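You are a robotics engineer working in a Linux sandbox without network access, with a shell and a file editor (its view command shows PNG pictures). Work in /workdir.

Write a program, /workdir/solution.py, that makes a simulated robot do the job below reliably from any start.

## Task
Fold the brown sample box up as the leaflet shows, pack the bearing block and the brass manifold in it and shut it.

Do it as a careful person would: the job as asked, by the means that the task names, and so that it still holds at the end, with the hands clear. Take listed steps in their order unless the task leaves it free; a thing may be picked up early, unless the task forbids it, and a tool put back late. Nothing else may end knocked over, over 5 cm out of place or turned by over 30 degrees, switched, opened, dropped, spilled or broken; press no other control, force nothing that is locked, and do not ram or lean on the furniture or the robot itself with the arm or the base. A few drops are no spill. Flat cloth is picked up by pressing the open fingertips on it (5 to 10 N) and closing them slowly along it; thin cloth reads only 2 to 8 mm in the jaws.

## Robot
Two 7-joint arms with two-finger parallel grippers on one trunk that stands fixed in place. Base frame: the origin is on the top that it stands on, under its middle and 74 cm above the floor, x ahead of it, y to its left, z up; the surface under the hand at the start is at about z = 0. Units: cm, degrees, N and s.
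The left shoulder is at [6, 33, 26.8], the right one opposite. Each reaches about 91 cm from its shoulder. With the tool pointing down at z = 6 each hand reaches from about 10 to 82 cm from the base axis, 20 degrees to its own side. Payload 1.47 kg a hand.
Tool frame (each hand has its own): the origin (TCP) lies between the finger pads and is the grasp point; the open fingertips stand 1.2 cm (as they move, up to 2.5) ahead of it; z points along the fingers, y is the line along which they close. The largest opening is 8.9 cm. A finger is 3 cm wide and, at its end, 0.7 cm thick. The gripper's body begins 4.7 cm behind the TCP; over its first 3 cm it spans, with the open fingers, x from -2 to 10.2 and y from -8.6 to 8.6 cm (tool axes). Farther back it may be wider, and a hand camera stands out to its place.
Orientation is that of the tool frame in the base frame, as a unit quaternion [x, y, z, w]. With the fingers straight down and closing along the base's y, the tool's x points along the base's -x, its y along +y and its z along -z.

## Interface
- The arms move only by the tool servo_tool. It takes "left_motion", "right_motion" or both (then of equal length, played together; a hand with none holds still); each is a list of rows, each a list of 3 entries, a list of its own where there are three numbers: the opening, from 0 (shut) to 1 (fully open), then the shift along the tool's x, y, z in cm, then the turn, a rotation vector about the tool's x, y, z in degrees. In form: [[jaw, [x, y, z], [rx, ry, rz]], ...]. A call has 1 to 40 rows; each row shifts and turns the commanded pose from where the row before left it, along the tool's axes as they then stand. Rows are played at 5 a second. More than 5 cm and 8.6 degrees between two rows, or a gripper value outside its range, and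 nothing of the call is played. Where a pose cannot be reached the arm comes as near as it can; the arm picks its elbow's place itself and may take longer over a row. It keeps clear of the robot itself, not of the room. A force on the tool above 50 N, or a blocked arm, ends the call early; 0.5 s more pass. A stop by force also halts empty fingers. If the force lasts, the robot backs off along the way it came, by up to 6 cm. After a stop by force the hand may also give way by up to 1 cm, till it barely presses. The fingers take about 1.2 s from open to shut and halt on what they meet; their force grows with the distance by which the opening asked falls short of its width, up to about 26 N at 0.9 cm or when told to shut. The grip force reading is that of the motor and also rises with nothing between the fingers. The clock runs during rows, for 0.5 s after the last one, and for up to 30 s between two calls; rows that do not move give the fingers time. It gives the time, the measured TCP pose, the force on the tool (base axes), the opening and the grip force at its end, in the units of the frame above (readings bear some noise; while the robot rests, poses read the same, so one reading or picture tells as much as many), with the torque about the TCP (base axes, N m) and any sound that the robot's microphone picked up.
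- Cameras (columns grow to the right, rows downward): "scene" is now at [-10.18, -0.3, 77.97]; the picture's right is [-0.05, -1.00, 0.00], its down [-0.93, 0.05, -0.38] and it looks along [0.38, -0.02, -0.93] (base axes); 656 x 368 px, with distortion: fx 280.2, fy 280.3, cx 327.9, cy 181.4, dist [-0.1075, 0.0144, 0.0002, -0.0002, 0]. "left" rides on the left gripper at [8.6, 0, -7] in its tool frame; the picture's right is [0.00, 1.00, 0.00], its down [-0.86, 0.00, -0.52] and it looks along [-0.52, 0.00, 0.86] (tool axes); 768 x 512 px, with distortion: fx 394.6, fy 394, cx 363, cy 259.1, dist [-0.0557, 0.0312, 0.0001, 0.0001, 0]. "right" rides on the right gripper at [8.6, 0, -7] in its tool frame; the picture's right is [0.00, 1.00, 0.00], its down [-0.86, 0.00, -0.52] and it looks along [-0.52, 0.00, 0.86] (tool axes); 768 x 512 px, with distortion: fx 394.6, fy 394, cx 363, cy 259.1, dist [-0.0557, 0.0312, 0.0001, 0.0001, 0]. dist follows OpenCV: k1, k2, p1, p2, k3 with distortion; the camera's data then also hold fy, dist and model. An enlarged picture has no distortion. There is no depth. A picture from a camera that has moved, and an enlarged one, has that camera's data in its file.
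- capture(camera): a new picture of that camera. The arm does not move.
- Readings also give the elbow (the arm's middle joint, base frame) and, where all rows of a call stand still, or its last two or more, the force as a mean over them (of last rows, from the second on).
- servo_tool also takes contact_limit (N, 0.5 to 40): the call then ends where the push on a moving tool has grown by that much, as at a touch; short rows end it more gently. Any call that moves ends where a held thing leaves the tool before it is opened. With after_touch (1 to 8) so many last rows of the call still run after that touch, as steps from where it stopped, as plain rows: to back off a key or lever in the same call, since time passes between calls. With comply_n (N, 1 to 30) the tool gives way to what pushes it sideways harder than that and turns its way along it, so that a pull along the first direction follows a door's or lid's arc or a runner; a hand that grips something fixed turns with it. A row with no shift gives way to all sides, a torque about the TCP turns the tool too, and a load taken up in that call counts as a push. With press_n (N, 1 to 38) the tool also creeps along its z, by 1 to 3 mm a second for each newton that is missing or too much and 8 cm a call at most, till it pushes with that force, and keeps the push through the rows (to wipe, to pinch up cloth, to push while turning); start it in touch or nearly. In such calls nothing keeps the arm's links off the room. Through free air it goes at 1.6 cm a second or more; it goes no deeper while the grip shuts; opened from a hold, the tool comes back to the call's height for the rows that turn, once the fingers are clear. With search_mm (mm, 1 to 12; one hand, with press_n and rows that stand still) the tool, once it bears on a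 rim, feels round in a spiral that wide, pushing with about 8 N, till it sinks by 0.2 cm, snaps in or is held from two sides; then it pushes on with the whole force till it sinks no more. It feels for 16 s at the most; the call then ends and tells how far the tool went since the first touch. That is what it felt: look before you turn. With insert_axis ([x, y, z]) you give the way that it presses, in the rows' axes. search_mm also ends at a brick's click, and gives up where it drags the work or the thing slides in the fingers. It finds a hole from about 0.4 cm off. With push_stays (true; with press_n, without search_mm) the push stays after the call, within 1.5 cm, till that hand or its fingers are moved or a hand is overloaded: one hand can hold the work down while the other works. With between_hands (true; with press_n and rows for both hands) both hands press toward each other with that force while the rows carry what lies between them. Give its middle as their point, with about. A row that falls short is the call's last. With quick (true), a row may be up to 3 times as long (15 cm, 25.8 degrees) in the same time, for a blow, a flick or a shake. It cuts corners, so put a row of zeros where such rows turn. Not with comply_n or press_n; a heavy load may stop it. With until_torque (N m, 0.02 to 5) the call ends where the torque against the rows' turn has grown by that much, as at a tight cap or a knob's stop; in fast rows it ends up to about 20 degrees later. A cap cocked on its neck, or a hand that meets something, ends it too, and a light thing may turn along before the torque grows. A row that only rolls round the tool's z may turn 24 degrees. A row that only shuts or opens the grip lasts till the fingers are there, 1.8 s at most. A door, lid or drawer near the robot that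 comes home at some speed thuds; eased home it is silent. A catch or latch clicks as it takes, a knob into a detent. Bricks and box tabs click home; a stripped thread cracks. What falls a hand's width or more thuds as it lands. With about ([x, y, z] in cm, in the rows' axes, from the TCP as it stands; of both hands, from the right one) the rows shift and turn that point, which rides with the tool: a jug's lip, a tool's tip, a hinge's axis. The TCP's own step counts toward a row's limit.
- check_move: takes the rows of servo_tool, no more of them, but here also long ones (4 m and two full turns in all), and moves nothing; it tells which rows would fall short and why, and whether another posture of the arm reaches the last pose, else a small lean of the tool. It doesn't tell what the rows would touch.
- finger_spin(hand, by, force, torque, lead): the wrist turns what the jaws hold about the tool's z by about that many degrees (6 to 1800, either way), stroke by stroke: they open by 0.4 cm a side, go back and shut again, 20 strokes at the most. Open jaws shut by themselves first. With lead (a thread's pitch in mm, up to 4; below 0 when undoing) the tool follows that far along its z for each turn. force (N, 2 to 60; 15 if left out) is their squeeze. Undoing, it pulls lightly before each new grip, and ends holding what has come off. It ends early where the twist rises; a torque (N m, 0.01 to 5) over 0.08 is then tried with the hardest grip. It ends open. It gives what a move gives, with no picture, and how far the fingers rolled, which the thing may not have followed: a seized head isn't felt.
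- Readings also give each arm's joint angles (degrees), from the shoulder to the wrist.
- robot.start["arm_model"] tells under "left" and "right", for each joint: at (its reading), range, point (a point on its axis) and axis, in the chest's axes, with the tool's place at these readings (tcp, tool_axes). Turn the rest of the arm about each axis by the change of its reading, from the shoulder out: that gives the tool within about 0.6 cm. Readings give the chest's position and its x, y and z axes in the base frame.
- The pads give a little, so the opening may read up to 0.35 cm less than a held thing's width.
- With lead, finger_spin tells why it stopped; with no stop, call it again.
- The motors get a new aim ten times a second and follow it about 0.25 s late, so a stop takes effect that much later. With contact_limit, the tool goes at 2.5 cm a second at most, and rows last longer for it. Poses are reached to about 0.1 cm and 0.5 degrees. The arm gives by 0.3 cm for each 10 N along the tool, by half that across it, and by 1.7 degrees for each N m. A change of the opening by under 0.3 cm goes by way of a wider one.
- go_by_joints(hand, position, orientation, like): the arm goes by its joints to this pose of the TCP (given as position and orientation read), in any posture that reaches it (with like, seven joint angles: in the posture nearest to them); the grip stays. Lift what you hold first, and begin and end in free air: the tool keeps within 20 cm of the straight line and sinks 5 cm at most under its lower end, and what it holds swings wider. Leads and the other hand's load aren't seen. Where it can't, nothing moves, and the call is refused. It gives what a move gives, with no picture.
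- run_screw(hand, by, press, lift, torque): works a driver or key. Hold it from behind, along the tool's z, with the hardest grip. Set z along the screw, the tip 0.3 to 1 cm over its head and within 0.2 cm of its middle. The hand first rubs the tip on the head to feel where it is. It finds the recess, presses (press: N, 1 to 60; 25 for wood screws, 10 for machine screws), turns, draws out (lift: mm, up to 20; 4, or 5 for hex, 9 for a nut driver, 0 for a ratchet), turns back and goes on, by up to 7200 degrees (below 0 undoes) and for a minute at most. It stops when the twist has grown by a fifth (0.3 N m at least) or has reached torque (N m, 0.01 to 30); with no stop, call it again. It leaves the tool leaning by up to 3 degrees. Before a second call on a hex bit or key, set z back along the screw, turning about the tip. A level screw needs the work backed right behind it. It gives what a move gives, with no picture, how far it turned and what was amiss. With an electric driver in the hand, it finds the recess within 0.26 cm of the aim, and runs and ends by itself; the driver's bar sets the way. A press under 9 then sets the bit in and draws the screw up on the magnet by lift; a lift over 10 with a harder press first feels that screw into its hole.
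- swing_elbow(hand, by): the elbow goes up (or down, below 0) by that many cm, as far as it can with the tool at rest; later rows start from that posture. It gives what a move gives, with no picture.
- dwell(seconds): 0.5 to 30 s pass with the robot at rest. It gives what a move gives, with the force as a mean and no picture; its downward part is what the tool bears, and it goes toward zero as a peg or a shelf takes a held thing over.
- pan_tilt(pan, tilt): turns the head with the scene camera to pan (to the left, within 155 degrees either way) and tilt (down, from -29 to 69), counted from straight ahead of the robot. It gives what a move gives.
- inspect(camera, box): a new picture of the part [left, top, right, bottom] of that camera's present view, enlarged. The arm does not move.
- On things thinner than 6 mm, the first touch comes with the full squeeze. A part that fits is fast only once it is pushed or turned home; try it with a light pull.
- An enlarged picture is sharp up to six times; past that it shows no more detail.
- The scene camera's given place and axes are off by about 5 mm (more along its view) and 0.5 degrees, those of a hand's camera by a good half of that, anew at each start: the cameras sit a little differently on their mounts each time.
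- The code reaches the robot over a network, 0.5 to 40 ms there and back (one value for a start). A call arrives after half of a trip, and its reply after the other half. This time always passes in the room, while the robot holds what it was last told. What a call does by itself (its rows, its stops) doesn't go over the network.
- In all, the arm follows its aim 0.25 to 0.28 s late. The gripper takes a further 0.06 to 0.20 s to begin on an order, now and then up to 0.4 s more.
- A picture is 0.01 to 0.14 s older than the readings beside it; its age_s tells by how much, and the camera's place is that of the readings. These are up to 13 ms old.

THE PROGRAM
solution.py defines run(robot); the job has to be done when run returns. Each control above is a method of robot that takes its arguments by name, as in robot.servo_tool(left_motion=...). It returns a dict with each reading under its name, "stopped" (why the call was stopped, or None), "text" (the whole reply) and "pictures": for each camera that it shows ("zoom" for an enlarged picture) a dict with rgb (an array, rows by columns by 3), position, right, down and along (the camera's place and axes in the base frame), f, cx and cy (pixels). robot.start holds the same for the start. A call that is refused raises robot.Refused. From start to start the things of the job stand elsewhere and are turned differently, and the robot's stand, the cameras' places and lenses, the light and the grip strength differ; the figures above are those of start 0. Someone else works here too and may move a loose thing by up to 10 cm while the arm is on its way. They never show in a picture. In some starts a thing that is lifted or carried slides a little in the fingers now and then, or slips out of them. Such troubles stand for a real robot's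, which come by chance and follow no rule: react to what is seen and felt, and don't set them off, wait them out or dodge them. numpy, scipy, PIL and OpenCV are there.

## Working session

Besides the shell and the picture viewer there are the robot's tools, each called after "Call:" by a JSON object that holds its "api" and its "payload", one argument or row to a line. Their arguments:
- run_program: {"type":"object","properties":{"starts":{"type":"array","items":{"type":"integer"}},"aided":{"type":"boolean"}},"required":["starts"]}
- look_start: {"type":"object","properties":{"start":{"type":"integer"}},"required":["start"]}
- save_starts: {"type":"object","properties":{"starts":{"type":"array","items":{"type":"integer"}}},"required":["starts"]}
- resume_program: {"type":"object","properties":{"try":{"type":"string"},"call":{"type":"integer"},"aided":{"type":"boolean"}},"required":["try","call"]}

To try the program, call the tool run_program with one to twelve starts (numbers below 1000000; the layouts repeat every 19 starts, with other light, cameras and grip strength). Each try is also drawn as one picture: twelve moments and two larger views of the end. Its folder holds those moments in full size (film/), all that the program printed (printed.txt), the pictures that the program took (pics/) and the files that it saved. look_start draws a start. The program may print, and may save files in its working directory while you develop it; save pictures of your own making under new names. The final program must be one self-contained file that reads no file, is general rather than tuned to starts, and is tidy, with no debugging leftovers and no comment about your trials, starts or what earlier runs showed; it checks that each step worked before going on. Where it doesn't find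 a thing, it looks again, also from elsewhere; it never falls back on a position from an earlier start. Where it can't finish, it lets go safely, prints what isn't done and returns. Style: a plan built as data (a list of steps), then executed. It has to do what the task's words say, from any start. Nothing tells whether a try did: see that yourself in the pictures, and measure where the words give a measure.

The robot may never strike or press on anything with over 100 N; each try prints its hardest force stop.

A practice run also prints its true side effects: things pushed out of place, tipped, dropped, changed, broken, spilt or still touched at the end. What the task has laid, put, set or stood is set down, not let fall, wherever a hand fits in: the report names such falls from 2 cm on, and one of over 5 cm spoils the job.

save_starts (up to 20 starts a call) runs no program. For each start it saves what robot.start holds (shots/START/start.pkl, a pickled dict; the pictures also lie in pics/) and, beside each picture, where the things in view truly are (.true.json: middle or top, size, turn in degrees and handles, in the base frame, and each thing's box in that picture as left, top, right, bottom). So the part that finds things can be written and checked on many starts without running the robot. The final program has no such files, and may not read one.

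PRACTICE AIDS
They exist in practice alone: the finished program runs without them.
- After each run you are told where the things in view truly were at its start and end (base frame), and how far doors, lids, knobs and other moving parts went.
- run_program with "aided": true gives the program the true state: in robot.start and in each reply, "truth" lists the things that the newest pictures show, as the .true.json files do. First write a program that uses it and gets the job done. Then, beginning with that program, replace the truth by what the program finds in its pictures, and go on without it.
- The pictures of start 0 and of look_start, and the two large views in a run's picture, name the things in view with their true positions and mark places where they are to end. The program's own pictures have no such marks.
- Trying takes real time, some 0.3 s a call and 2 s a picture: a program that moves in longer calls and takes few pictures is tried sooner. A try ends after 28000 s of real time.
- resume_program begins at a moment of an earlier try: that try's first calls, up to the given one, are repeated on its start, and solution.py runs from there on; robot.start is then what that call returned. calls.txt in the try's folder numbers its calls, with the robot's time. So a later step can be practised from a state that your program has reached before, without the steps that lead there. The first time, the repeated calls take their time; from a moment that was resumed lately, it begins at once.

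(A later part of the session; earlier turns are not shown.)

```bash
cd /workdir && cat src/d_table.py src/e_moves.py
```

```text
# ---------------------------------------------------------------- the table

LOOKOUTS = [(33, 42, 56), (60, 17, 54), (44, 58, 50), (28, 18, 56)]    # of the left camera; the right one's are mirrored
REACHED = (-10, 72, -70, 75)                                           # the area that is searched


class Table:
    """What is known of the table and of the things on it."""

    def __init__(self, rig):
        self.rig = rig
        self.cameras = {name: Camera(name) for name in ('scene', 'left', 'right')}
        self.leaflet, self.rail, self.box = Thing('leaflet', LEAFLET, {'board': 60}), Thing('rail', RAIL), Thing('box', BLANK)
        self.loose = (Thing('stapler', STAPLER), Thing('bearing block', BLOCK, on_side=BLOCK_ON_SIDE),
                      Thing('manifold', MANIFOLD, on_side=MANIFOLD_ON_SIDE))
        self.stapler, self.block, self.manifold = self.loose
        self.things = [self.leaflet, self.rail, self.box, *self.loose]
        feet = [Thing('foot', FOOT, place=Place(*hand.arm.foot[:2], 0)) for hand in rig.hands]
        self.stand, self.feet = [Thing('post', POST, place=BASE), *feet], [Thing('foot of the post', FOOT, place=BASE), *feet]
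        self.grid = grid_of(-20, 80, -80, 100, 1)
        self.bare = np.zeros(self.grid.shape[:2], bool)

    def views(self, *names):
        replies = {name: self.rig.robot.capture(camera=name) for name in names}
        for name in names: keep(replies[name], name)  #D
        views = [View(self.cameras[name], reply['pictures'][name]) for name, reply in replies.items()]
        for view in views:
            self.bare |= sample(view.scores['table'], view.project(self.grid)) > 0.7
        return views

    def look_out(self, hand, lookout=LOOKOUTS[0]):
        """Lifts the hand out of the way, its camera looking straight down."""
        R = down(0) @ turn(Y, CAMERA_PITCH)
        hand.travel(BASE.tool(np.multiply(lookout, (1, hand.side, 1)), R, CAMERA, 0))

    def survey(self, wanted, at_least=1):
        """Finds these things, looking from more places for as long as one of them is missing."""
        views, missing = [], [thing for thing in self.things if thing in wanted]
        for count, lookout in enumerate(LOOKOUTS, 1):
            for hand in sorted(self.rig.hands, key=lambda hand: hand.side * hand.aim.p[1]):
                self.look_out(hand, lookout)
            views += self.views('left', 'right', 'scene') if count == 1 else self.views('left', 'right')
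            for thing in missing[:] if count >= at_least else []:
                yaws = range(-75, 76, 4) if thing in (self.leaflet, self.rail) else range(0, thing.shape.period, 8)
                area = thing.place.around(25) if thing.fallen and count < 3 else REACHED
                if find(thing, views, area, yaws, self.hiding(thing, missing)):
                    if thing is self.leaflet:
                        fit(thing, views, cameras=[self.cameras['scene']], reaches=(2.5, 1.5, 0.8, 0.4))
                    elif thing not in self.loose:
                        fit(thing, views)
                    thing.home, thing.lost = thing.home or thing.place, False
                    missing.remove(thing)
                    told(thing)  #D
            if not missing:
                break
        for thing in (self.leaflet, self.box, *self.loose):
            if thing.place:
                self.bare |= footprint(thing.corners(), self.grid, 2)
        if missing:
            raise Trouble('could not find the ' + ' and the '.join(thing.name for thing in missing))

    def hiding(self, thing, missing=()):
        """The things that could be taken for this one."""
        others = [self.leaflet, self.block, self.manifold] if thing in self.loose else []
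        return self.feet + [other for other in others if other.place and other not in (thing, *missing)]

    def follow(self, thing, views, hinges=()):
        """Fits the thing near where it was last seen. Returns whether it was found there."""
        place, angles, thing.lost = thing.place, thing.angles, True
        share = fit(thing, views, hinges, reaches=(1.2, 0.7, 0.4))
        if share < 0.8 or (thing in self.loose and (thing.fallen or not thing.place.near(place, 1, 10))):
            thing.place, thing.angles = place, angles
            yaws = place.yaw + (np.arange(-90, 90, 10) if thing in self.loose else np.arange(-40, 41, 4))
            if not find(thing, views, place.around(14), yaws, self.hiding(thing), hinges):
                log('   LOST', thing.name, '%.2f' % share)  #D
                return False
            fit(thing, views, hinges, reaches=(0.7, 0.4))
        told(thing, share)  #D
        thing.lost = False
        return True

    def floor_at(self, place):
        return CARD * footprint(self.box.corners(), place.origin)

    def unseen(self, points):
        """How many square cm under these points' hull are not known to be bare."""
        return (footprint([points], self.grid) & ~self.bare).sum()

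    def room_before(self, place):
        """How far ahead the table is free for folding with the leaflet at this place."""
        x, y, z = self.leaflet.rim(place)[:, 0].T
        return (x - 0.58 * z)[(y > -32) & (y < 22) & (z < 9)].min(initial=50)

    def place_of(self, station):
        return Place(min(station.x, self.room_before(self.leaflet.place) - station.room), station.y, 0)

    def solids(self, *but, also=()):
        """The sides of the convex parts of all things but these, and where each part's sides begin."""
        parts = list(also)
        for thing in self.things + self.stand:
            if thing not in but and thing.place:
                corners = thing.corners()
                parts += [np.vstack([corners[0], corners[0] * (1, 1, 0)])] if len(corners) == 1 else corners
        if self.leaflet not in but:
            parts.append(self.leaflet.place.world([(x, y, z) for y in (-13, 13) for x, z in ((-9.5, 0), (9.7, 0), (5, 25))]))
        sides = [ConvexHull(part).equations for part in parts]
        return np.vstack(sides), np.cumsum([0] + [len(part) for part in sides[:-1]])

    def clearances(self, hand, poses, solids, load=()):
        """How near the arm, and balls given in its tool frame, come to the solids at each pose; -inf if out of reach."""
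        postures = hand.arm.follow(poses, hand.arm.posture(poses[0]))
        if postures is None:
            return np.full(len(poses), -np.inf)
        balls = np.array([[*hand.arm.balls(joints, pose.opening), *(np.r_[pose.p + pose.R @ ball[:3], ball[3]] for ball in load)]
                          for joints, pose in zip(postures, poses)])
        off_shoulder = balls[..., :3] - hand.other.arm.shoulder
        off_shoulder[..., 2] -= off_shoulder[..., 2].clip(0, 20)
        return (np.minimum(gaps(balls[..., :3], solids), np.linalg.norm(off_shoulder, axis=2) - SHOULDER) - balls[..., 3]).min(axis=1)

    def clearance(self, hand, way, solids, load=()):
        return self.clearances(hand, way[:1] + divide(way, 5, 20), solids, load).min()

    def spots(self, thing, zones, margin, turns=(0,)):
        """The places on the bare table where the thing keeps a margin to all zones, a choice with the nearest first."""
        room = cv2.distanceTransform(np.uint8(self.bare & ~footprint(zones, self.grid)), cv2.DIST_L2, 5)
        spots = []
        for yaw in thing.place.yaw + np.array(turns):
            outline = np.unique(np.int32(np.round(thing.rim(Place(0, 0, yaw))[::3, 0, :2])), axis=0)
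            least = np.min([np.roll(room, -offset, axis=(0, 1)) for offset in outline], axis=0)
            spots += [Place(x, y, yaw) for x, y, _ in self.grid[::2, ::2][least[::2, ::2] > margin]]
        chosen = []
        for spot in sorted(spots, key=lambda spot: spot.distance(thing.place) + 0.05 * abs(spot.yaw - thing.place.yaw)):
            if len(chosen) < 30 and not any(spot.near(other, 5, 1) for other in chosen):
                chosen.append(spot)
        return chosen


def gaps(points, solids):
    """How far each point lies at least from the nearest of the solids; below 0 inside one."""
    sides, starts = solids
    return np.maximum.reduceat(points @ sides[:, :3].T + sides[:, 3], starts, axis=-1).min(axis=-1)


def first_clear(options, what, wanted=1.0, least=-0.2):
    """Of (clearance, choice) pairs, the first choice that leaves the wanted room, else the roomiest."""
    best = least, None
    for clearance, choice in options:
        if clearance > wanted:
            return choice
        if clearance > best[0]:
            best = clearance, choice
    if best[1] is None:
        raise Trouble(f'found no way to {what}')
    log('   tight %.2f to' % best[0], what)  #D
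    return best[1]


# ---------------------------------------------------------------- moving things about

Carry = namedtuple('Carry', 'hand grasp way end target load')
LIFTS = (3.5, 8, 12, 17, 22, 30)  # heights over the table at which a thing may be carried
DRAG_YIELD = 0.85                # share of the fingers' way that dragged card goes along


class Mover:
    """Carries, slides, drags and pushes the things of the table."""

    def __init__(self, rig, table):
        self.rig, self.table = rig, table
        self.barred = []             # hands and points on the box with which a drag has gone wrong

    def hands_near(self, place):
        return sorted(self.rig.hands, key=lambda hand: np.linalg.norm(hand.arm.foot - place.origin))

    def make_room_for(self, hand):
        self.table.look_out(hand.other, LOOKOUTS[2])

    def grasps(self, thing, hands, solids, place=None):
        """Grasps across the thing's width that keep off the solids, the upright and central ones first."""
        width, place = np.ptp(thing.corners(BASE)[0][:, 1]), place or thing.place
        floor = self.table.floor_at(place)
        for along, lean, hand, camera in product((0, -2.4, 2.4), (0, -20, 15), hands, (0, 180)):
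            R = down(camera, lean, camera)
            tcp = np.array([along, 0, 0.25 + finger_reach(width) * cosd(lean) + 1.5 * abs(sind(lean))])
            grasp = place.tool(tcp + floor * Z, R, np.zeros(3), width + (1.8 if along else 3))
            room = self.table.clearance(hand, [raised(grasp, 37), grasp, grasp._replace(opening=width)], solids)
            if room > -0.2:
                yield room, hand, R, tcp, grasp

    def carries(self, thing, hands, targets, floor, routes, also):
        """Ways to carry the thing to one of the targets, each with its clearance; the low ways first."""
        table = self.table
        solids, later = table.solids(thing), table.solids(thing, also=also)
        length, width, _ = np.ptp(thing.corners(BASE)[0], axis=0)
        for target, (room, hand, R, tcp, grasp) in product(targets, self.grasps(thing, hands, solids)):
            if not 20 < np.linalg.norm(target.origin - hand.arm.foot) < 72 or hand.side * target.y < -22:
                continue
            end = target.tool(tcp + floor * Z, R, np.zeros(3), width + (1.4 if floor else 2.5))
            room = min(room, table.clearance(hand, [raised(end, 30), end], later))
            load = [np.r_[R.T @ (np.array([x, 0, width / 2]) - tcp), width / 2] for x in np.linspace(-1, 1, 5) * (length - width) / 2]
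            for lift, route in product(LIFTS, routes) if room > -0.2 else ():
                height = tcp[2] + lift
                way = [Pose(np.r_[grasp.p[:2], height], grasp.R, width)]
                way += divide(way + [Pose(np.r_[xy, height], end.R) for xy in (*route, end.p[:2])], 8, 45)
                way[1:-1] = map(hand.kept_off, way[1:-1])
                on_way = table.clearance(hand, way, solids, load)
                yield min(room, on_way - 1), Carry(hand, grasp, way, end, target, load)
                if on_way > 1.5 or (on_way == -np.inf and lift > 12):
                    break

    def lowered(self, carry, solids):
        """The carry's way, as near to the table as each stretch of it allows."""
        poses = carry.way[:1] + divide(carry.way, 3, 20)
        heights, free = np.full(len(poses), poses[0].p[2]), True
        for height in carry.grasp.p[2] + np.array(LIFTS[::-1]):
            if height < poses[0].p[2] - 0.5:
                level = [pose._replace(p=np.r_[pose.p[:2], height]) for pose in poses]
                free &= self.table.clearances(carry.hand, level, solids, carry.load) > 2
                heights[free] = height
        return [Pose(np.r_[pose.p[:2], height], pose.R, 0) for pose, height in zip(poses, maximum_filter1d(heights, 3))]

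    def draws(self, thing, is_better):
        """Ways to draw the thing under the shut fingertips to a better place; the short and upright ones first."""
        table, solids, floor = self.table, self.table.solids(thing), self.table.floor_at(thing.place)

        def room(place):
            return gaps(thing.rim(place)[:, 0] + (0.2 + 3 * floor) * Z, solids).min()

        for distance, direction in product((1.5, 3, 5, 8, 12, 18, 26), range(0, 360, 45)):
            goal = Place(*(thing.place.origin + distance * heading(table.rail.place.yaw + direction))[:2], thing.place.yaw)
            least = min(room(thing.place.toward(goal, part)) for part in between(0, 1, int(distance)))
            if least > np.clip(room(thing.place) - 0.1, 0, 0.3) and table.unseen(thing.swept(goal)) < 4 and is_better(goal):
                leans = [(0, 0), *product((20, 35), range(0, 360, 90))]
                for (lean, toward), hand, camera in product(leans, self.hands_near(goal), (90, 270, 0, 180)):
                    R, top = down(toward + camera, lean, toward), (floor + thing.height + sind(lean)) * Z
                    start, end = (place.tool(top, R, opening=0) for place in (thing.place, goal))
                    yield table.clearance(hand, [raised(start, 37), start, end], solids), (hand, start, end, goal)

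    def draw(self, thing, is_better):
        """Draws a part a little way, with the fingertips pressed on its top."""
        hand, start, end, goal = first_clear(self.draws(thing, is_better), f'get at the {thing.name}', 0.5)
        log('   draw', thing.name, hand.name, np.array(goal), start.R[:, 2], start.R[:, 0])  #D
        self.make_room_for(hand)
        hand.travel(raised(start, 15))
        thing.lost = True
        hand.move(raised(start, start.p[2] + 2.5))
        if hand.shift(-3.5 * Z, step=0.2, contact_limit=5):
            hand.bear_down(10)
            show(hand, 'on part')  #D
            hand.shift((end.p - start.p) + 0.4 * unit(end.p - start.p), step=0.5, rest=2, contact_limit=15)
            show(hand, 'drawn')  #D
        hand.move(raised(hand.aim, 15))
        thing.place = goal
        if not self.table.follow(thing, self.table.views(hand.name)):
            raise Trouble(f'lost sight of the {thing.name}')

    def draw_clear(self, thing):
        """Draws a part to where there are more ways to grasp it."""
        solids = self.table.solids(thing)

        def good_grasps(place):
            return sum(grasp[0] > 0.4 for grasp in self.grasps(thing, self.rig.hands, solids, place))

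        enough = good_grasps(thing.place) + 3
        self.draw(thing, lambda place: good_grasps(place) >= enough)

    def approach(self, thing, *wishes):
        """Plans a carry and hovers over the thing; plans anew until a close look finds it where it was thought to be."""
        table, hands, settled = self.table, self.hands_near(thing.place), False
        for _ in range(6):
            planned, shape, thing.lost = thing.place, thing.shape, True
            try:
                carry = first_clear(self.carries(thing, hands, *wishes), f'carry the {thing.name}', 0.5)
            except Trouble:
                if thing is table.stapler:
                    raise
                self.draw_clear(thing)
                hands, settled = self.hands_near(thing.place), False
                continue
            if not settled:
                self.make_room_for(carry.hand)
            carry.hand.travel(raised(carry.grasp, 15))
            if settled:
                return carry
            if table.follow(thing, table.views(carry.hand.name)):
                settled = thing.shape is shape and thing.place.near(planned, 2, 10)
            else:
                table.survey([thing])
            hands = [carry.hand] if settled else self.hands_near(thing.place)
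        raise Trouble(f'the {thing.name} does not stay where it is seen')

    def carry(self, thing, targets, floor=0.0, routes=((),), also=()):
        """Picks the thing up and sets it down at the first target that can be reached."""
        table, carry = self.table, self.approach(thing, targets, floor, routes, also)
        hand, end, way = carry.hand, carry.end, self.lowered(carry, table.solids(thing))
        log('   carry', thing.name, thing.ways_up.index(thing.shape), hand.name, np.array(carry.target), [round(p.p[2]) for p in way], 'z', end.R[:, 2])  #D
        hand.move(raised(carry.grasp, 15), raised(carry.grasp, carry.grasp.p[2] + thing.height + 1))
        thing.lost = True
        if hand.move(carry.grasp, contact_limit=12):
            raise Trouble(f'the fingers met something on their way to the {thing.name}')
        hand.grip(0)
        if not -0.7 < hand.width - carry.way[0].opening < 1.0:
            raise Trouble(f'the {thing.name} is not in the fingers')
        hand.loaded = thing.fallen = True
        try:
            hand.move(*way, raised(end, min(way[-1].p[2], end.p[2] + 8))._replace(opening=0), step=3.2, carrying=True)
        finally:
            thing.place = Place(*hand.aim.p[:2], thing.place.yaw)
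        for newtons in (5, 12):
            if hand.aim.p[2] > end.p[2] + 0.5:
                hand.shift((end.p[2] - 0.1 - hand.aim.p[2]) * Z, step=0.4, contact_limit=newtons, carrying=True)
        thing.place, thing.fallen = carry.target, False
        show(hand, 'set')  #D
        hand.grip(end.opening)
        hand.loaded = False
        hand.move(raised(hand.aim, 15))
        if not table.follow(thing, table.views(hand.name)) or thing.place.distance(carry.target) > 3:
            raise Trouble(f'the {thing.name} does not lie where it was put')

    def slides(self, target):
        """Grips on a side edge of the leaflet's board from which it can be slid to the target."""
        table, leaflet = self.table, self.table.leaflet
        slope = np.array([cosd(60), 0, sind(60)])
        everything, others = table.solids(), table.solids(leaflet)
        for (tilt, height), hand, camera in product(((20, 15), (45, 15), (45, 26), (65, 26)), self.rig.hands, (1, -1)):
            R = tool_axes(-hand.side * cosd(tilt) * Y - sind(tilt) * slope, camera * slope)
            point = np.array([-9.5, hand.side * 20, CARD / 2]) + height * slope
            grip, end = (place.tool(point, R, np.zeros(3), 5.5) for place in (leaflet.place, target))
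            way = [raised(backed(grip, 8), 40), backed(grip, 8), grip]
            room = min(table.clearance(hand, way, everything),
                       table.clearance(hand, [grip, end, backed(end, 8), raised(backed(end, 8), 40)], others))
            yield room, (hand, point, R)

    def slide_leaflet(self, target):
        """Slides the leaflet by a side edge of its board."""
        table, leaflet = self.table, self.table.leaflet
        hand, point, R = first_clear(self.slides(target), 'slide the leaflet')
        log('   slide', hand.name, point, R[:, 2], R[:, 0], np.array(target))  #D
        self.make_room_for(hand)

        def grip_at(place, opening=None):
            return place.tool(point, R, np.zeros(3), opening)

        hand.travel(backed(grip_at(leaflet.place, 5.5), 8), 40)
        seen = leaflet.place
        if not table.follow(leaflet, table.views('scene')) or not leaflet.place.near(seen, 3, 10):
            raise Trouble('the leaflet is not where it was')
        hand.move(backed(grip_at(leaflet.place), 4), grip_at(leaflet.place), step=2)
        hand.grip(0)
        if not 0.1 < hand.width < 1:
            raise Trouble('the leaflet is not in the fingers')
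        distance, leaflet.lost = leaflet.place.distance(target), True
        way = [grip_at(leaflet.place.toward(target, part)) for part in between(0, 1, int(distance) + 3)]
        hand.move(*way[:-2], carrying=True)
        if hand.move(*way[-2:], contact_limit=4, carrying=True):
            hand.shift(-0.2 * unit(target.origin - leaflet.place.origin))
        hand.grip(5.5)
        leaflet.place = target
        hand.move(backed(hand.aim, 8))
        if not table.follow(leaflet, table.views('scene')) or not leaflet.place.near(target, 2, 6):
            raise Trouble('the leaflet did not go along')
        table.look_out(hand)

    def pressed_spots(self, hand, target):
        """Where the hand could press on flat card to drag the box, with its tool's turn and the card's width around.

        The bottom is left out, as it judders under a finger.
        """
        box, spots = self.table.box, []
        flat = [(0, 21, 8), (0, 27, 7), (4, 20, 3.5), (-4, 20, 3.5)]
        if box.angles.get('bottom', 0) < 5:
            flat += [(0, 12.3, 7)]
        if box.angles.get('front', 0) < 10:
            flat += [(0, -12.3, 7), (0, -16, 6), (4.5, -12.3, 4), (4.5, -16, 4)]
        if max(box.angles.values(), default=0) < 10:
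            flat += [(6, 11.5, 5), (6.5, 22, 6), (9.5, 23, 3)] + [(10.8, y, 3.5) for y in (-10, -5, 0, 5, 10)]
        for (x, y, width), lean in product(flat, (0, 12)):
            point = box.place.world((x, y, 0))
            toward = azimuth(unit(point) + unit(point - hand.arm.foot))
            R = box.place.axes.T @ down(wrap(box.place.yaw - target.yaw) / 2, lean, toward)
            free = all(np.linalg.norm(point - other.arm.foot) > (19 if other is hand else 22) for other in self.rig.hands)
            if free and np.linalg.norm(point) > 11 and (hand, (x, y, 0)) not in self.barred:
                spots.append(((x, y, 0), R, width - 0.2 * lean))
        return spots

    def drags(self, target):
        """Ways to drag the box toward the target, with both hands or else with one; the longest and firmest first."""
        table, box = self.table, self.table.box
        solids, choices = table.solids(box), []
        left, right = ([(hand, *spot) for spot in self.pressed_spots(hand, target)] for hand in self.rig.hands)
        for a, b in product(left, right):
            apart = box.place.world(a[1]) - box.place.world(b[1])
            if apart[1] > 14 and a[1][1] - b[1][1] > 14:
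                choices.append((20 + min(a[3], b[3]) + 0.1 * (a[1][1] - b[1][1]) + 0.1 * (a[3] + b[3]), [a, b]))
        choices += [(spot[3] - 0.2 * np.hypot(spot[1][0], spot[1][1] - 7), [spot]) for spot in left + right]
        rooms = {}
        for _, presses in sorted(choices, key=lambda choice: -choice[0]):
            goal = target if len(presses) == 2 else target._replace(yaw=box.place.yaw)
            travel = max(np.linalg.norm(goal.world(point) - box.place.world(point)) for _, point, _, _ in presses)
            goal = box.place.toward(goal, min(1, 2.5 * min(press[3] for press in presses) / max(travel, 0.1)))
            for hand, point, R, _ in presses:
                if (hand, id(R)) not in rooms:
                    start, end = (place.tool(point + 0.5 * Z, R, opening=0) for place in (box.place, goal))
                    rooms[hand, id(R)] = table.clearance(hand, [raised(start, 22), start, end], solids)
            yield min(rooms[hand, id(R)] for hand, _, R, _ in presses), (presses, goal)

    def drag_box(self, target, distance=0.6, angle=2):
        """Drags the open box over the table under pressing fingertips."""
        table, box = self.table, self.table.box
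        for _ in range(16):
            if box.place.near(target, distance, angle):
                return
            presses, goal = first_clear(self.drags(target), 'drag the box')
            log('   drag', [(h.name, p, R[:, 2].round(1)) for h, p, R, _ in presses], np.array(goal))  #D
            hands, planned = [press[0] for press in presses], box.place
            self.barred += [press[:2] for press in presses]

            def ways(place, *heights):
                return {hand: [place.tool(point + (z + 1.4 * np.hypot(*R[:2, 2]) / 2) * Z, R, opening=0) for z in heights]
                        for hand, point, R, _ in presses}

            if len(hands) == 1:
                self.make_room_for(hands[0])
            hovers = ways(planned, 16)
            if any(np.linalg.norm(hand.aim.p - way[0].p) > 3 for hand, way in hovers.items()):
                for hand in sorted(hands, key=lambda hand: hand.side * (hand.aim.p[1] - hovers[hand][0].p[1])):
                    hand.travel(hovers[hand][0], 37 if hand.aim.p[2] > 30 else 18)
                self.see_box(table.views(*(hand.name for hand in hands), 'scene'))
                if not box.place.near(planned, 2, 6):
                    self.barred = []
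                    continue
            self.rig.play(ways(box.place, 3, 1), rest=1)
            self.rig.play(ways(box.place, CARD - 0.35), step=0.3, rest=1)
            for hand in hands: show(hand, 'pressed')  #D
            travel = max(0.3, *(np.linalg.norm(goal.world(point) - box.place.world(point)) for _, point, _, _ in presses))
            steps = int(3 * travel) + 2
            along = [ways(box.place.toward(goal, part), CARD - 0.35) for part in between(0, (1 + 0.25 / travel) / DRAG_YIELD, steps)]
            self.rig.play({hand: [way[hand][0] for way in along] for hand in hands}, rest=1, contact_limit=30)
            done = np.argmin([sum(np.linalg.norm(way[hand][0].p - hand.aim.p) for hand in hands) for way in along])
            for hand in hands: show(hand, 'dragged')  #D
            self.rig.play({hand: [raised(hand.aim, 3.5), raised(hand.aim, 18.5)] for hand in hands})
            box.place, self.barred = box.place.toward(goal, (done + 1) / steps), []
            self.see_box(table.views(*(hand.name for hand in hands), 'scene'))
        raise Trouble('the box did not come to its place')

    def see_box(self, views):
        if not self.table.follow(self.table.box, views):
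            raise Trouble('lost sight of the box')

    def pushes(self, start, end):
        """Ways to push the shut box with the spread fingers from one place to another along one of its axes."""
        table, box, shift = self.table, self.table.box, start.local(end.origin)
        everything, others, toward = table.solids(box, also=box.corners(start)), table.solids(box), azimuth(shift)
        for lean, hand, camera in product((0, 15, -12), self.hands_near(start), (toward, toward + 180)):
            R = down(camera, lean, toward + 180)
            behind, pushed = (place.tool(2.2 * Z - gap * unit(shift), R, finger_reach(OPEN) * Z, OPEN)
                              for place, gap in ((start, 12), (end, 10.2)))
            yield min(table.clearance(hand, [raised(behind, 37), behind], everything),
                      table.clearance(hand, [behind, pushed, raised(pushed, 30)], others)), (hand, behind, pushed, end)

    def push_routes(self, targets):
        """The first pushes of routes that take the box to one of the targets in one or two legs."""
        table, box = self.table, self.table.box
        obstacles = [np.vstack(thing.corners()) for thing in (table.leaflet, table.rail, table.stapler, *table.stand)]
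        for target, axis in product(targets, (Y, X)):
            corner = box.place.moved(*(box.place.local(target.origin) * axis)[:2])
            legs = [(a, b) for a, b in ((box.place, corner), (corner, target)) if a.distance(b) > 1.5]
            passed = [box.rim(a.toward(b, part))[:, 0] for a, b in legs for part in (0.3, 0.6, 1)]
            if legs and not footprint(obstacles, np.vstack(passed), 0.5).any():
                best = [max(self.pushes(*leg), key=lambda option: min(option[0], 1)) for leg in legs]
                yield min(room for room, _ in best), best[0][1]

    def push_box(self, targets):
        """Pushes the shut box once, toward the first of the targets that can be reached."""
        hand, behind, end, place = first_clear(self.push_routes(targets), 'push the box aside', 0.4)
        log('   push', hand.name, np.array(place), end.R[:, 0], end.R[:, 2])  #D
        self.make_room_for(hand)
        hand.travel(raised(behind, 10))
        hand.move(behind, end, step=1.2)
        hand.move(end._replace(p=end.p + unit(behind.p - end.p)), raised(end, 22))
        self.table.box.place = place
        self.see_box(self.table.views(hand.name, 'scene'))
```

```bash
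cd /workdir && cat src/g_job.py src/z_dev.py
```

```text
# ---------------------------------------------------------------- the job

WORK_AREA = at_height(rectangle(6, 44, -27.5, 36), 0)
BEHIND = at_height(rectangle(-30, 0, -90, 90), 0)
TRIES = 5
TRIES = 3  #D


class Job(Folder):
    """The folding, with what comes before and after it."""

    def __init__(self, robot):
        rig = Rig(robot)
        table = Table(rig)
        super().__init__(rig, table, Mover(rig, table))
        self.set_aside = []

    def look_round(self):
        rig, table = self.rig, self.table
        rig.play({hand: [raised(hand.aim, 40)._replace(opening=0)] for hand in rig.hands})
        rig.call('pan_tilt', pan=0, tilt=62)
        table.survey(table.things, at_least=2)
        table.rail.place = table.rail.place.moved(0, table.rail.place.local(table.leaflet.place.origin)[1])

    def place_for_leaflet(self):
        """A place against the rail that leaves the most room for folding."""
        table = self.table

        def merit(place):
            unseen = table.unseen(table.leaflet.swept(place))
            return min(43.5, table.room_before(place)) - 0.1 * place.distance(table.leaflet.home) - 0.005 * unseen

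        return max([table.leaflet.place] + [table.rail.place.moved(-10.4, shift) for shift in range(-16, 17, 2)], key=merit)

    def park(self, needed, reserved=(), also=()):
        """Carries the loose things out of the zones that are needed now, to places outside the reserved ones too.

        With also, the leaflet's parts at its next place, a part goes too if it could not be grasped beside those.
        """
        table = self.table
        for thing in table.loose:
            grasps = self.mover.grasps(thing, self.rig.hands, table.solids(thing, table.leaflet, self.box, also=also))
            hemmed_in = also and thing is not table.stapler and not any(grasp[0] > 0.6 for grasp in grasps)
            if hemmed_in or footprint(needed, thing.rim()[:, 0], 1).any():
                others = [np.vstack(other.corners()) for other in table.things + table.stand if other is not thing]
                spots = table.spots(thing, [*needed, *reserved, *others], 2.5, (0, -45, 45))
                self.note_moved(thing)
                self.mover.carry(thing, spots, also=also)

    def note_moved(self, thing):
        if thing not in (self.table.block, self.table.manifold, *self.set_aside):
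            self.set_aside.append(thing)

    def areas_for_box(self):
        return [WORK_AREA, self.box.swept(Place(*FRONT[:2], 0))]

    def move_leaflet_away(self):
        leaflet, target = self.table.leaflet, self.place_for_leaflet()
        log('   leaflet to', np.array(target), self.table.room_before(target))  #D
        if leaflet.place.distance(target) > 0.7:
            self.park([leaflet.swept(target)], self.areas_for_box(), leaflet.corners(target))
            self.note_moved(leaflet)
            self.mover.slide_leaflet(target)
        if self.table.room_before(leaflet.place) < 38:
            raise Trouble('the leaflet leaves too little room')

    def clear_work_area(self):
        leaflet = self.table.leaflet
        self.park(self.areas_for_box(), [leaflet.swept(leaflet.home)])

    def lay_out_blank(self):
        """Drags the blank to where it is folded, and learns on it how the hands' cameras sit."""
        table, views = self.table, []
        self.mover.drag_box(table.place_of(NEAR_SIDE))
        for camera, y in ((-90, 24), (0, 16), (90, 20)):
            poses = {hand: self.box.place.tool((0, 4 + hand.side * y, 22), down(camera * hand.side), opening=0) for hand in self.rig.hands}
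            if views:
                self.rig.play({hand: [pose] for hand, pose in poses.items()})
            else:
                for hand, pose in poses.items():
                    hand.travel(pose, 22)
            views += table.views('left', 'right')
        if not table.follow(self.box, views) or fit(self.box, views, cameras=[table.cameras['left'], table.cameras['right']]) < 0.85:
            raise Trouble('the blank does not look as it should')
        told(self.box); log('   mounts', table.cameras['left'].mount, table.cameras['right'].mount)  #D

    def pack(self, part, x):
        """Lays a part on the box's bottom, lengthwise; the way leads round the lid where that allows a lower one."""
        table, thing = self.table, getattr(self.table, part)
        if thing.fallen:
            self.set_upright()
        other, place = table.manifold if thing is table.block else table.block, self.box.place
        routes = [()] + [place.world([(side, 27, 0), (side, -2, 0)])[:, :2] for side in (-13, 13)]
        targets = [place.moved(side * x, y, yaw) for y in (0, 2.5, -2) for side in (1, -1) for yaw in (90, -90)]
        targets += [place.moved(0, y, yaw) for y in (-4, 4.5) for yaw in (0, 180)]
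        if self.room_in_box(thing) < -1.8:
            free = [target for target in targets if not footprint(other.corners(), thing.rim(target)[:, 0], 1).any()]
            self.mover.carry(thing, free, CARD, routes)
        if -1.8 <= self.room_in_box(thing) < 0:
            self.mover.draw(thing, lambda place: self.room_in_box(thing, place) > 0.4)
            self.look()
        if self.room_in_box(thing) < 0:
            raise Trouble(f'the {thing.name} does not lie well inside the box')

    def room_in_box(self, thing, place=None):
        """How much room the thing leaves for the lid's wings and flap and the back wall; below 0 if it is in their way."""
        x, y, _ = self.box.place.local(thing.corners(place)[0]).T
        return min(7.6 - np.abs(x).max(), 6.9 + y.min(), 8.2 - y.max())

    def push_box_aside(self):
        """Takes the box out of the way of the things that are to go back."""
        table, box = self.table, self.box
        table.block.place = table.manifold.place = None
        with_fingers = at_height(rectangle(-8.5, 8.5, -4.5, 4.5), 0)
        needed = [thing.swept(thing.home) if thing is table.leaflet else thing.home.world(with_fingers) for thing in self.set_aside]
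        others = [np.vstack(other.corners()) for other in (table.leaflet, table.rail, table.stapler, *table.stand)]
        for _ in range(5):
            if not footprint(needed, box.rim()[:, 0], 0.7).any():
                return
            self.mover.push_box(table.spots(box, [*needed, *others, BEHIND], 1.5))
        raise Trouble('the box is still in the way')

    def put_back(self):
        while self.set_aside:
            thing = self.set_aside[-1]
            if not thing.place.near(thing.home, 2, 8):
                if thing is self.table.leaflet:
                    self.mover.slide_leaflet(thing.home)
                else:
                    self.mover.carry(thing, [thing.home])
            self.set_aside.pop()

    def stand_clear(self):
        for hand in self.rig.hands:
            self.table.look_out(hand)

    def let_go(self):
        """Sets down what a hand carries and draws both hands back, the holding one last."""
        for hand in sorted(self.rig.hands, key=lambda hand: bool(self.hold) and self.hold.side == hand.side):
            if self.hold and self.hold.side == hand.side:
                self.release()
            hand.let_go()

    def recover(self):
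        self.let_go()
        lost = [thing for thing in self.table.things if thing.lost]
        if lost:
            self.table.survey(lost)


Step = namedtuple('Step', 'name action arguments', defaults=[()])
PLAN = [
    Step('look over the table', Job.look_round),
    Step('move the leaflet away', Job.move_leaflet_away),
    Step('clear the work area', Job.clear_work_area),
    Step('lay the blank out', Job.lay_out_blank),
    Step('fold up the near side wall', Job.fold, ['near wall']),
    Step('fold up the far side wall', Job.fold, ['far wall']),
    Step('fold in the far back ear', Job.fold_ear, ['far', 'back']),
    Step('fold in the far front ear', Job.fold_ear, ['far', 'front']),
    Step('straighten the far side wall', Job.straighten, ['far', LEFT_HOLD]),
    Step('fold in the near front ear', Job.fold_ear, ['near', 'front']),
    Step('fold in the near back ear', Job.fold_ear, ['near', 'back']),
    Step('straighten the near side wall', Job.straighten, ['near', RIGHT_HOLD]),
    Step('fold up the front wall', Job.raise_front),
    Step('roll the inner wall over the ears', Job.curl_inner_wall),
    Step('click the tabs home', Job.lock_inner_wall),
    Step('fold the back wall', Job.fold_back),
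    Step('fold the far wing', Job.fold, ['far wing']),
    Step('fold the near wing', Job.fold, ['near wing']),
    Step('fold the flap', Job.fold, ['flap']),
    Step('set the box on its bottom', Job.set_upright),
    Step('pack the bearing block', Job.pack, ['block', 3.1]),
    Step('pack the manifold', Job.pack, ['manifold', -3.5]),
    Step('shut the box', Job.shut),
    Step('push the box aside', Job.push_box_aside),
    Step('put back what was moved', Job.put_back),
    Step('take the hands away', Job.stand_clear)]


def attempt(job, step):
    """Tries a step a few times. Returns whether it worked."""
    for again in range(TRIES):
        try:
            if again:
                job.recover()
            step.action(job, *step.arguments)
            return True
        except Trouble as trouble:
            print(f'Trying to {step.name}: {trouble}.')
            log('TROUBLE', trouble); [show(hand, '', job.box.place) for hand in job.rig.hands]  #D
    return False


def run(robot):
    job = Job(robot)
    for number, step in enumerate(PLAN):
        if skipped(job, number, step): continue  #D
        if not attempt(job, step):
            attempt(job, Step('let go', Job.let_go))
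            print('Not done: ' + '; '.join(left.name for left in PLAN[number:]) + '.')
            return
    print('The box is folded, packed and shut.')


# ---- development only
import pickle, base64, traceback, zlib, io, time as _time
np.set_printoptions(precision=2, suppress=True, linewidth=200)
_LOG = open('log.txt', 'w')
DEV = dict(calls=0, time=0.0, k=0, old={}, truth={}, stop=99, resume=None, t0=_time.time())
NAMES = {'box right side': 'far wall', 'box left side': 'near wall', 'box right back ear': 'far back ear', 'box left back ear': 'near back ear', 'box right front ear': 'far front ear', 'box left front ear': 'near front ear', 'box front wall': 'front', 'box wall top': 'strip', 'box inner wall': 'inner', 'box back wall': 'back', 'box lid': 'lid', 'box lid flap': 'flap', 'box right lid wing': 'far wing', 'box left lid wing': 'near wing'}
def _ab(n): return {'far wing': 'fg', 'near wing': 'ng', 'flap': 'fl', 'bottom': 'bo'}.get(n) or ''.join(w[0] for w in n.split())
_print = print
def log(*a): _print('%5.0f' % DEV['time'], *a, file=_LOG, flush=True)
def note(r):
    DEV['time'] = r.get('time', DEV['time'])
    extra = [l for l in r['text'].split('\n') if l and 'as far as the arm can: row 1\n' not in l + '\n' and not l.startswith(('time', 'left_', 'right_', 'chest', 'head', 'left joints', 'right joints', 'stops so far'))]
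    if extra: log('   >>', ' | '.join(extra)[:240])
class Counting:
    def __init__(s, robot): s.r = robot; s.start = DEV['resume']['start'] if DEV['resume'] else robot.start; s.Refused = robot.Refused
    def __getattr__(s, name):
        def f(**kw):
            DEV['calls'] += 1
            return getattr(s.r, name)(**kw)
        return f
def keep(reply, camera):
    DEV['k'] += 1
    pic = reply['pictures'][camera]; T = {t['name'].replace('brown sample ', ''): t for t in reply.get('truth') or []}
    cv2.imwrite('p%02d.png' % DEV['k'], pic['rgb'][:, :, ::-1])
    pickle.dump(dict({k: v for k, v in pic.items() if k != 'rgb'}, truth=T, camera=camera), open('p%02d.pkl' % DEV['k'], 'wb'))
    DEV['truth'].update(T); old = DEV['old']
    ch = {NAMES[k]: t['now'] for k, t in T.items() if k in NAMES and abs(t['now'] - old.get(NAMES[k], 0)) > 1.5}
    old.update(ch)
    if ch: log('  [%d%s]' % (DEV['k'], camera[0]), ' '.join('%s=%.0f' % (_ab(k), v) for k, v in ch.items()))
def told(thing, share=None):
    T = DEV['truth']; t = T.get({'manifold': 'brass manifold'}.get(thing.name, thing.name)); e = ''; p = thing.place
    if t:
        true = Place(*t['centre'][:2], t['yaw'] + (90 if thing.name == 'leaflet' else 0))
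        if thing.name == 'box' and t['centre'][2] > 1 and 'box lid' in T: true = Place(*T['box lid']['centre'][:2], t['yaw']).moved(0, -21.15)
        e = 'err %.2f %.2f %.1f' % (p.x - true.x, p.y - true.y, wrap(p.yaw - true.yaw, thing.shape.period))
    old = DEV.setdefault('seen', {}); ch = {n: a for n, a in thing.angles.items() if thing.name == 'box' and abs(a - old.get(n, 0)) > 1.5}; old.update(ch)
    line = '%s (%.1f %.1f %.1f) %s %s' % (thing.name, *p, e, ' '.join('%s=%.0f' % (_ab(n), a) for n, a in ch.items()))
    log('  <%d>' % DEV['k'], line, '' if share is None else 'sh %.2f' % share)
def show(hand, tag='', frame=None):
    f = frame or BASE; p, R, _ = hand.pose
    log('  ', tag, hand.name[0], 'tip', f.local(p + R @ TIP), 'err', (p - hand.aim.p) @ f.axes, 'F', (hand.force @ f.axes).round().astype(int), 'w', hand.width, hand.reading('joint angles').round().astype(int))
def _slim(r): return {k: v for k, v in r.items() if k not in ('pictures', 'truth')}
def skipped(job, number, step):
    table, rig, S = job.table, job.rig, DEV['resume']
    if S:
        if number < S['number']: return True
        for t, (place, home, angles) in zip(table.things, S['things']): t.place, t.home, t.angles = place and Place(*place), home and Place(*home), angles
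        for n, (tint, mount) in S['cameras'].items(): table.cameras[n].tint, table.cameras[n].mount = tint, mount
        for h, a in zip(rig.hands, S['aims']): h.aim = Pose(*a); h.astray = False
        table.bare = S['bare']; job.hold = S['hold'] and Hold(*S['hold']); job.locked = number > 14; job.set_aside = [table.things[i] for i in S['aside']]
        rig.readings = S['readings']; rig.heard = S['heard']; DEV.update(S['dev'], resume=None)
    if number >= DEV['stop']: return True
    log('== %d %s  call %d  real %.0f' % (number, step.name, DEV['calls'], _time.time() - DEV['t0']))
    pickle.dump(dict(number=number, start=_slim(rig.robot.start), readings=_slim(rig.readings), heard=rig.heard, bare=table.bare, hold=job.hold and tuple(job.hold),
                     things=[(t.place and tuple(t.place), t.home and tuple(t.home), t.angles) for t in table.things], aims=[tuple(h.aim) for h in rig.hands],
                     cameras={n: (c.tint, c.mount) for n, c in table.cameras.items()}, aside=[table.things.index(t) for t in job.set_aside],
                     dev={k: DEV[k] for k in ('calls', 'time', 'k', 'old')}), open('state%02d.pkl' % number, 'wb'))
_run = run
def run(robot):
    try: _run(Counting(robot))
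    except Exception: log(traceback.format_exc()); raise
    log('END call %d real %.0f' % (DEV['calls'], _time.time() - DEV['t0']))
if 'dry' not in __import__('os').getcwd(): print = lambda *a: log('PRINT', str(a[0])[:100]) if not str(a[0]).startswith('Trying') else None
```

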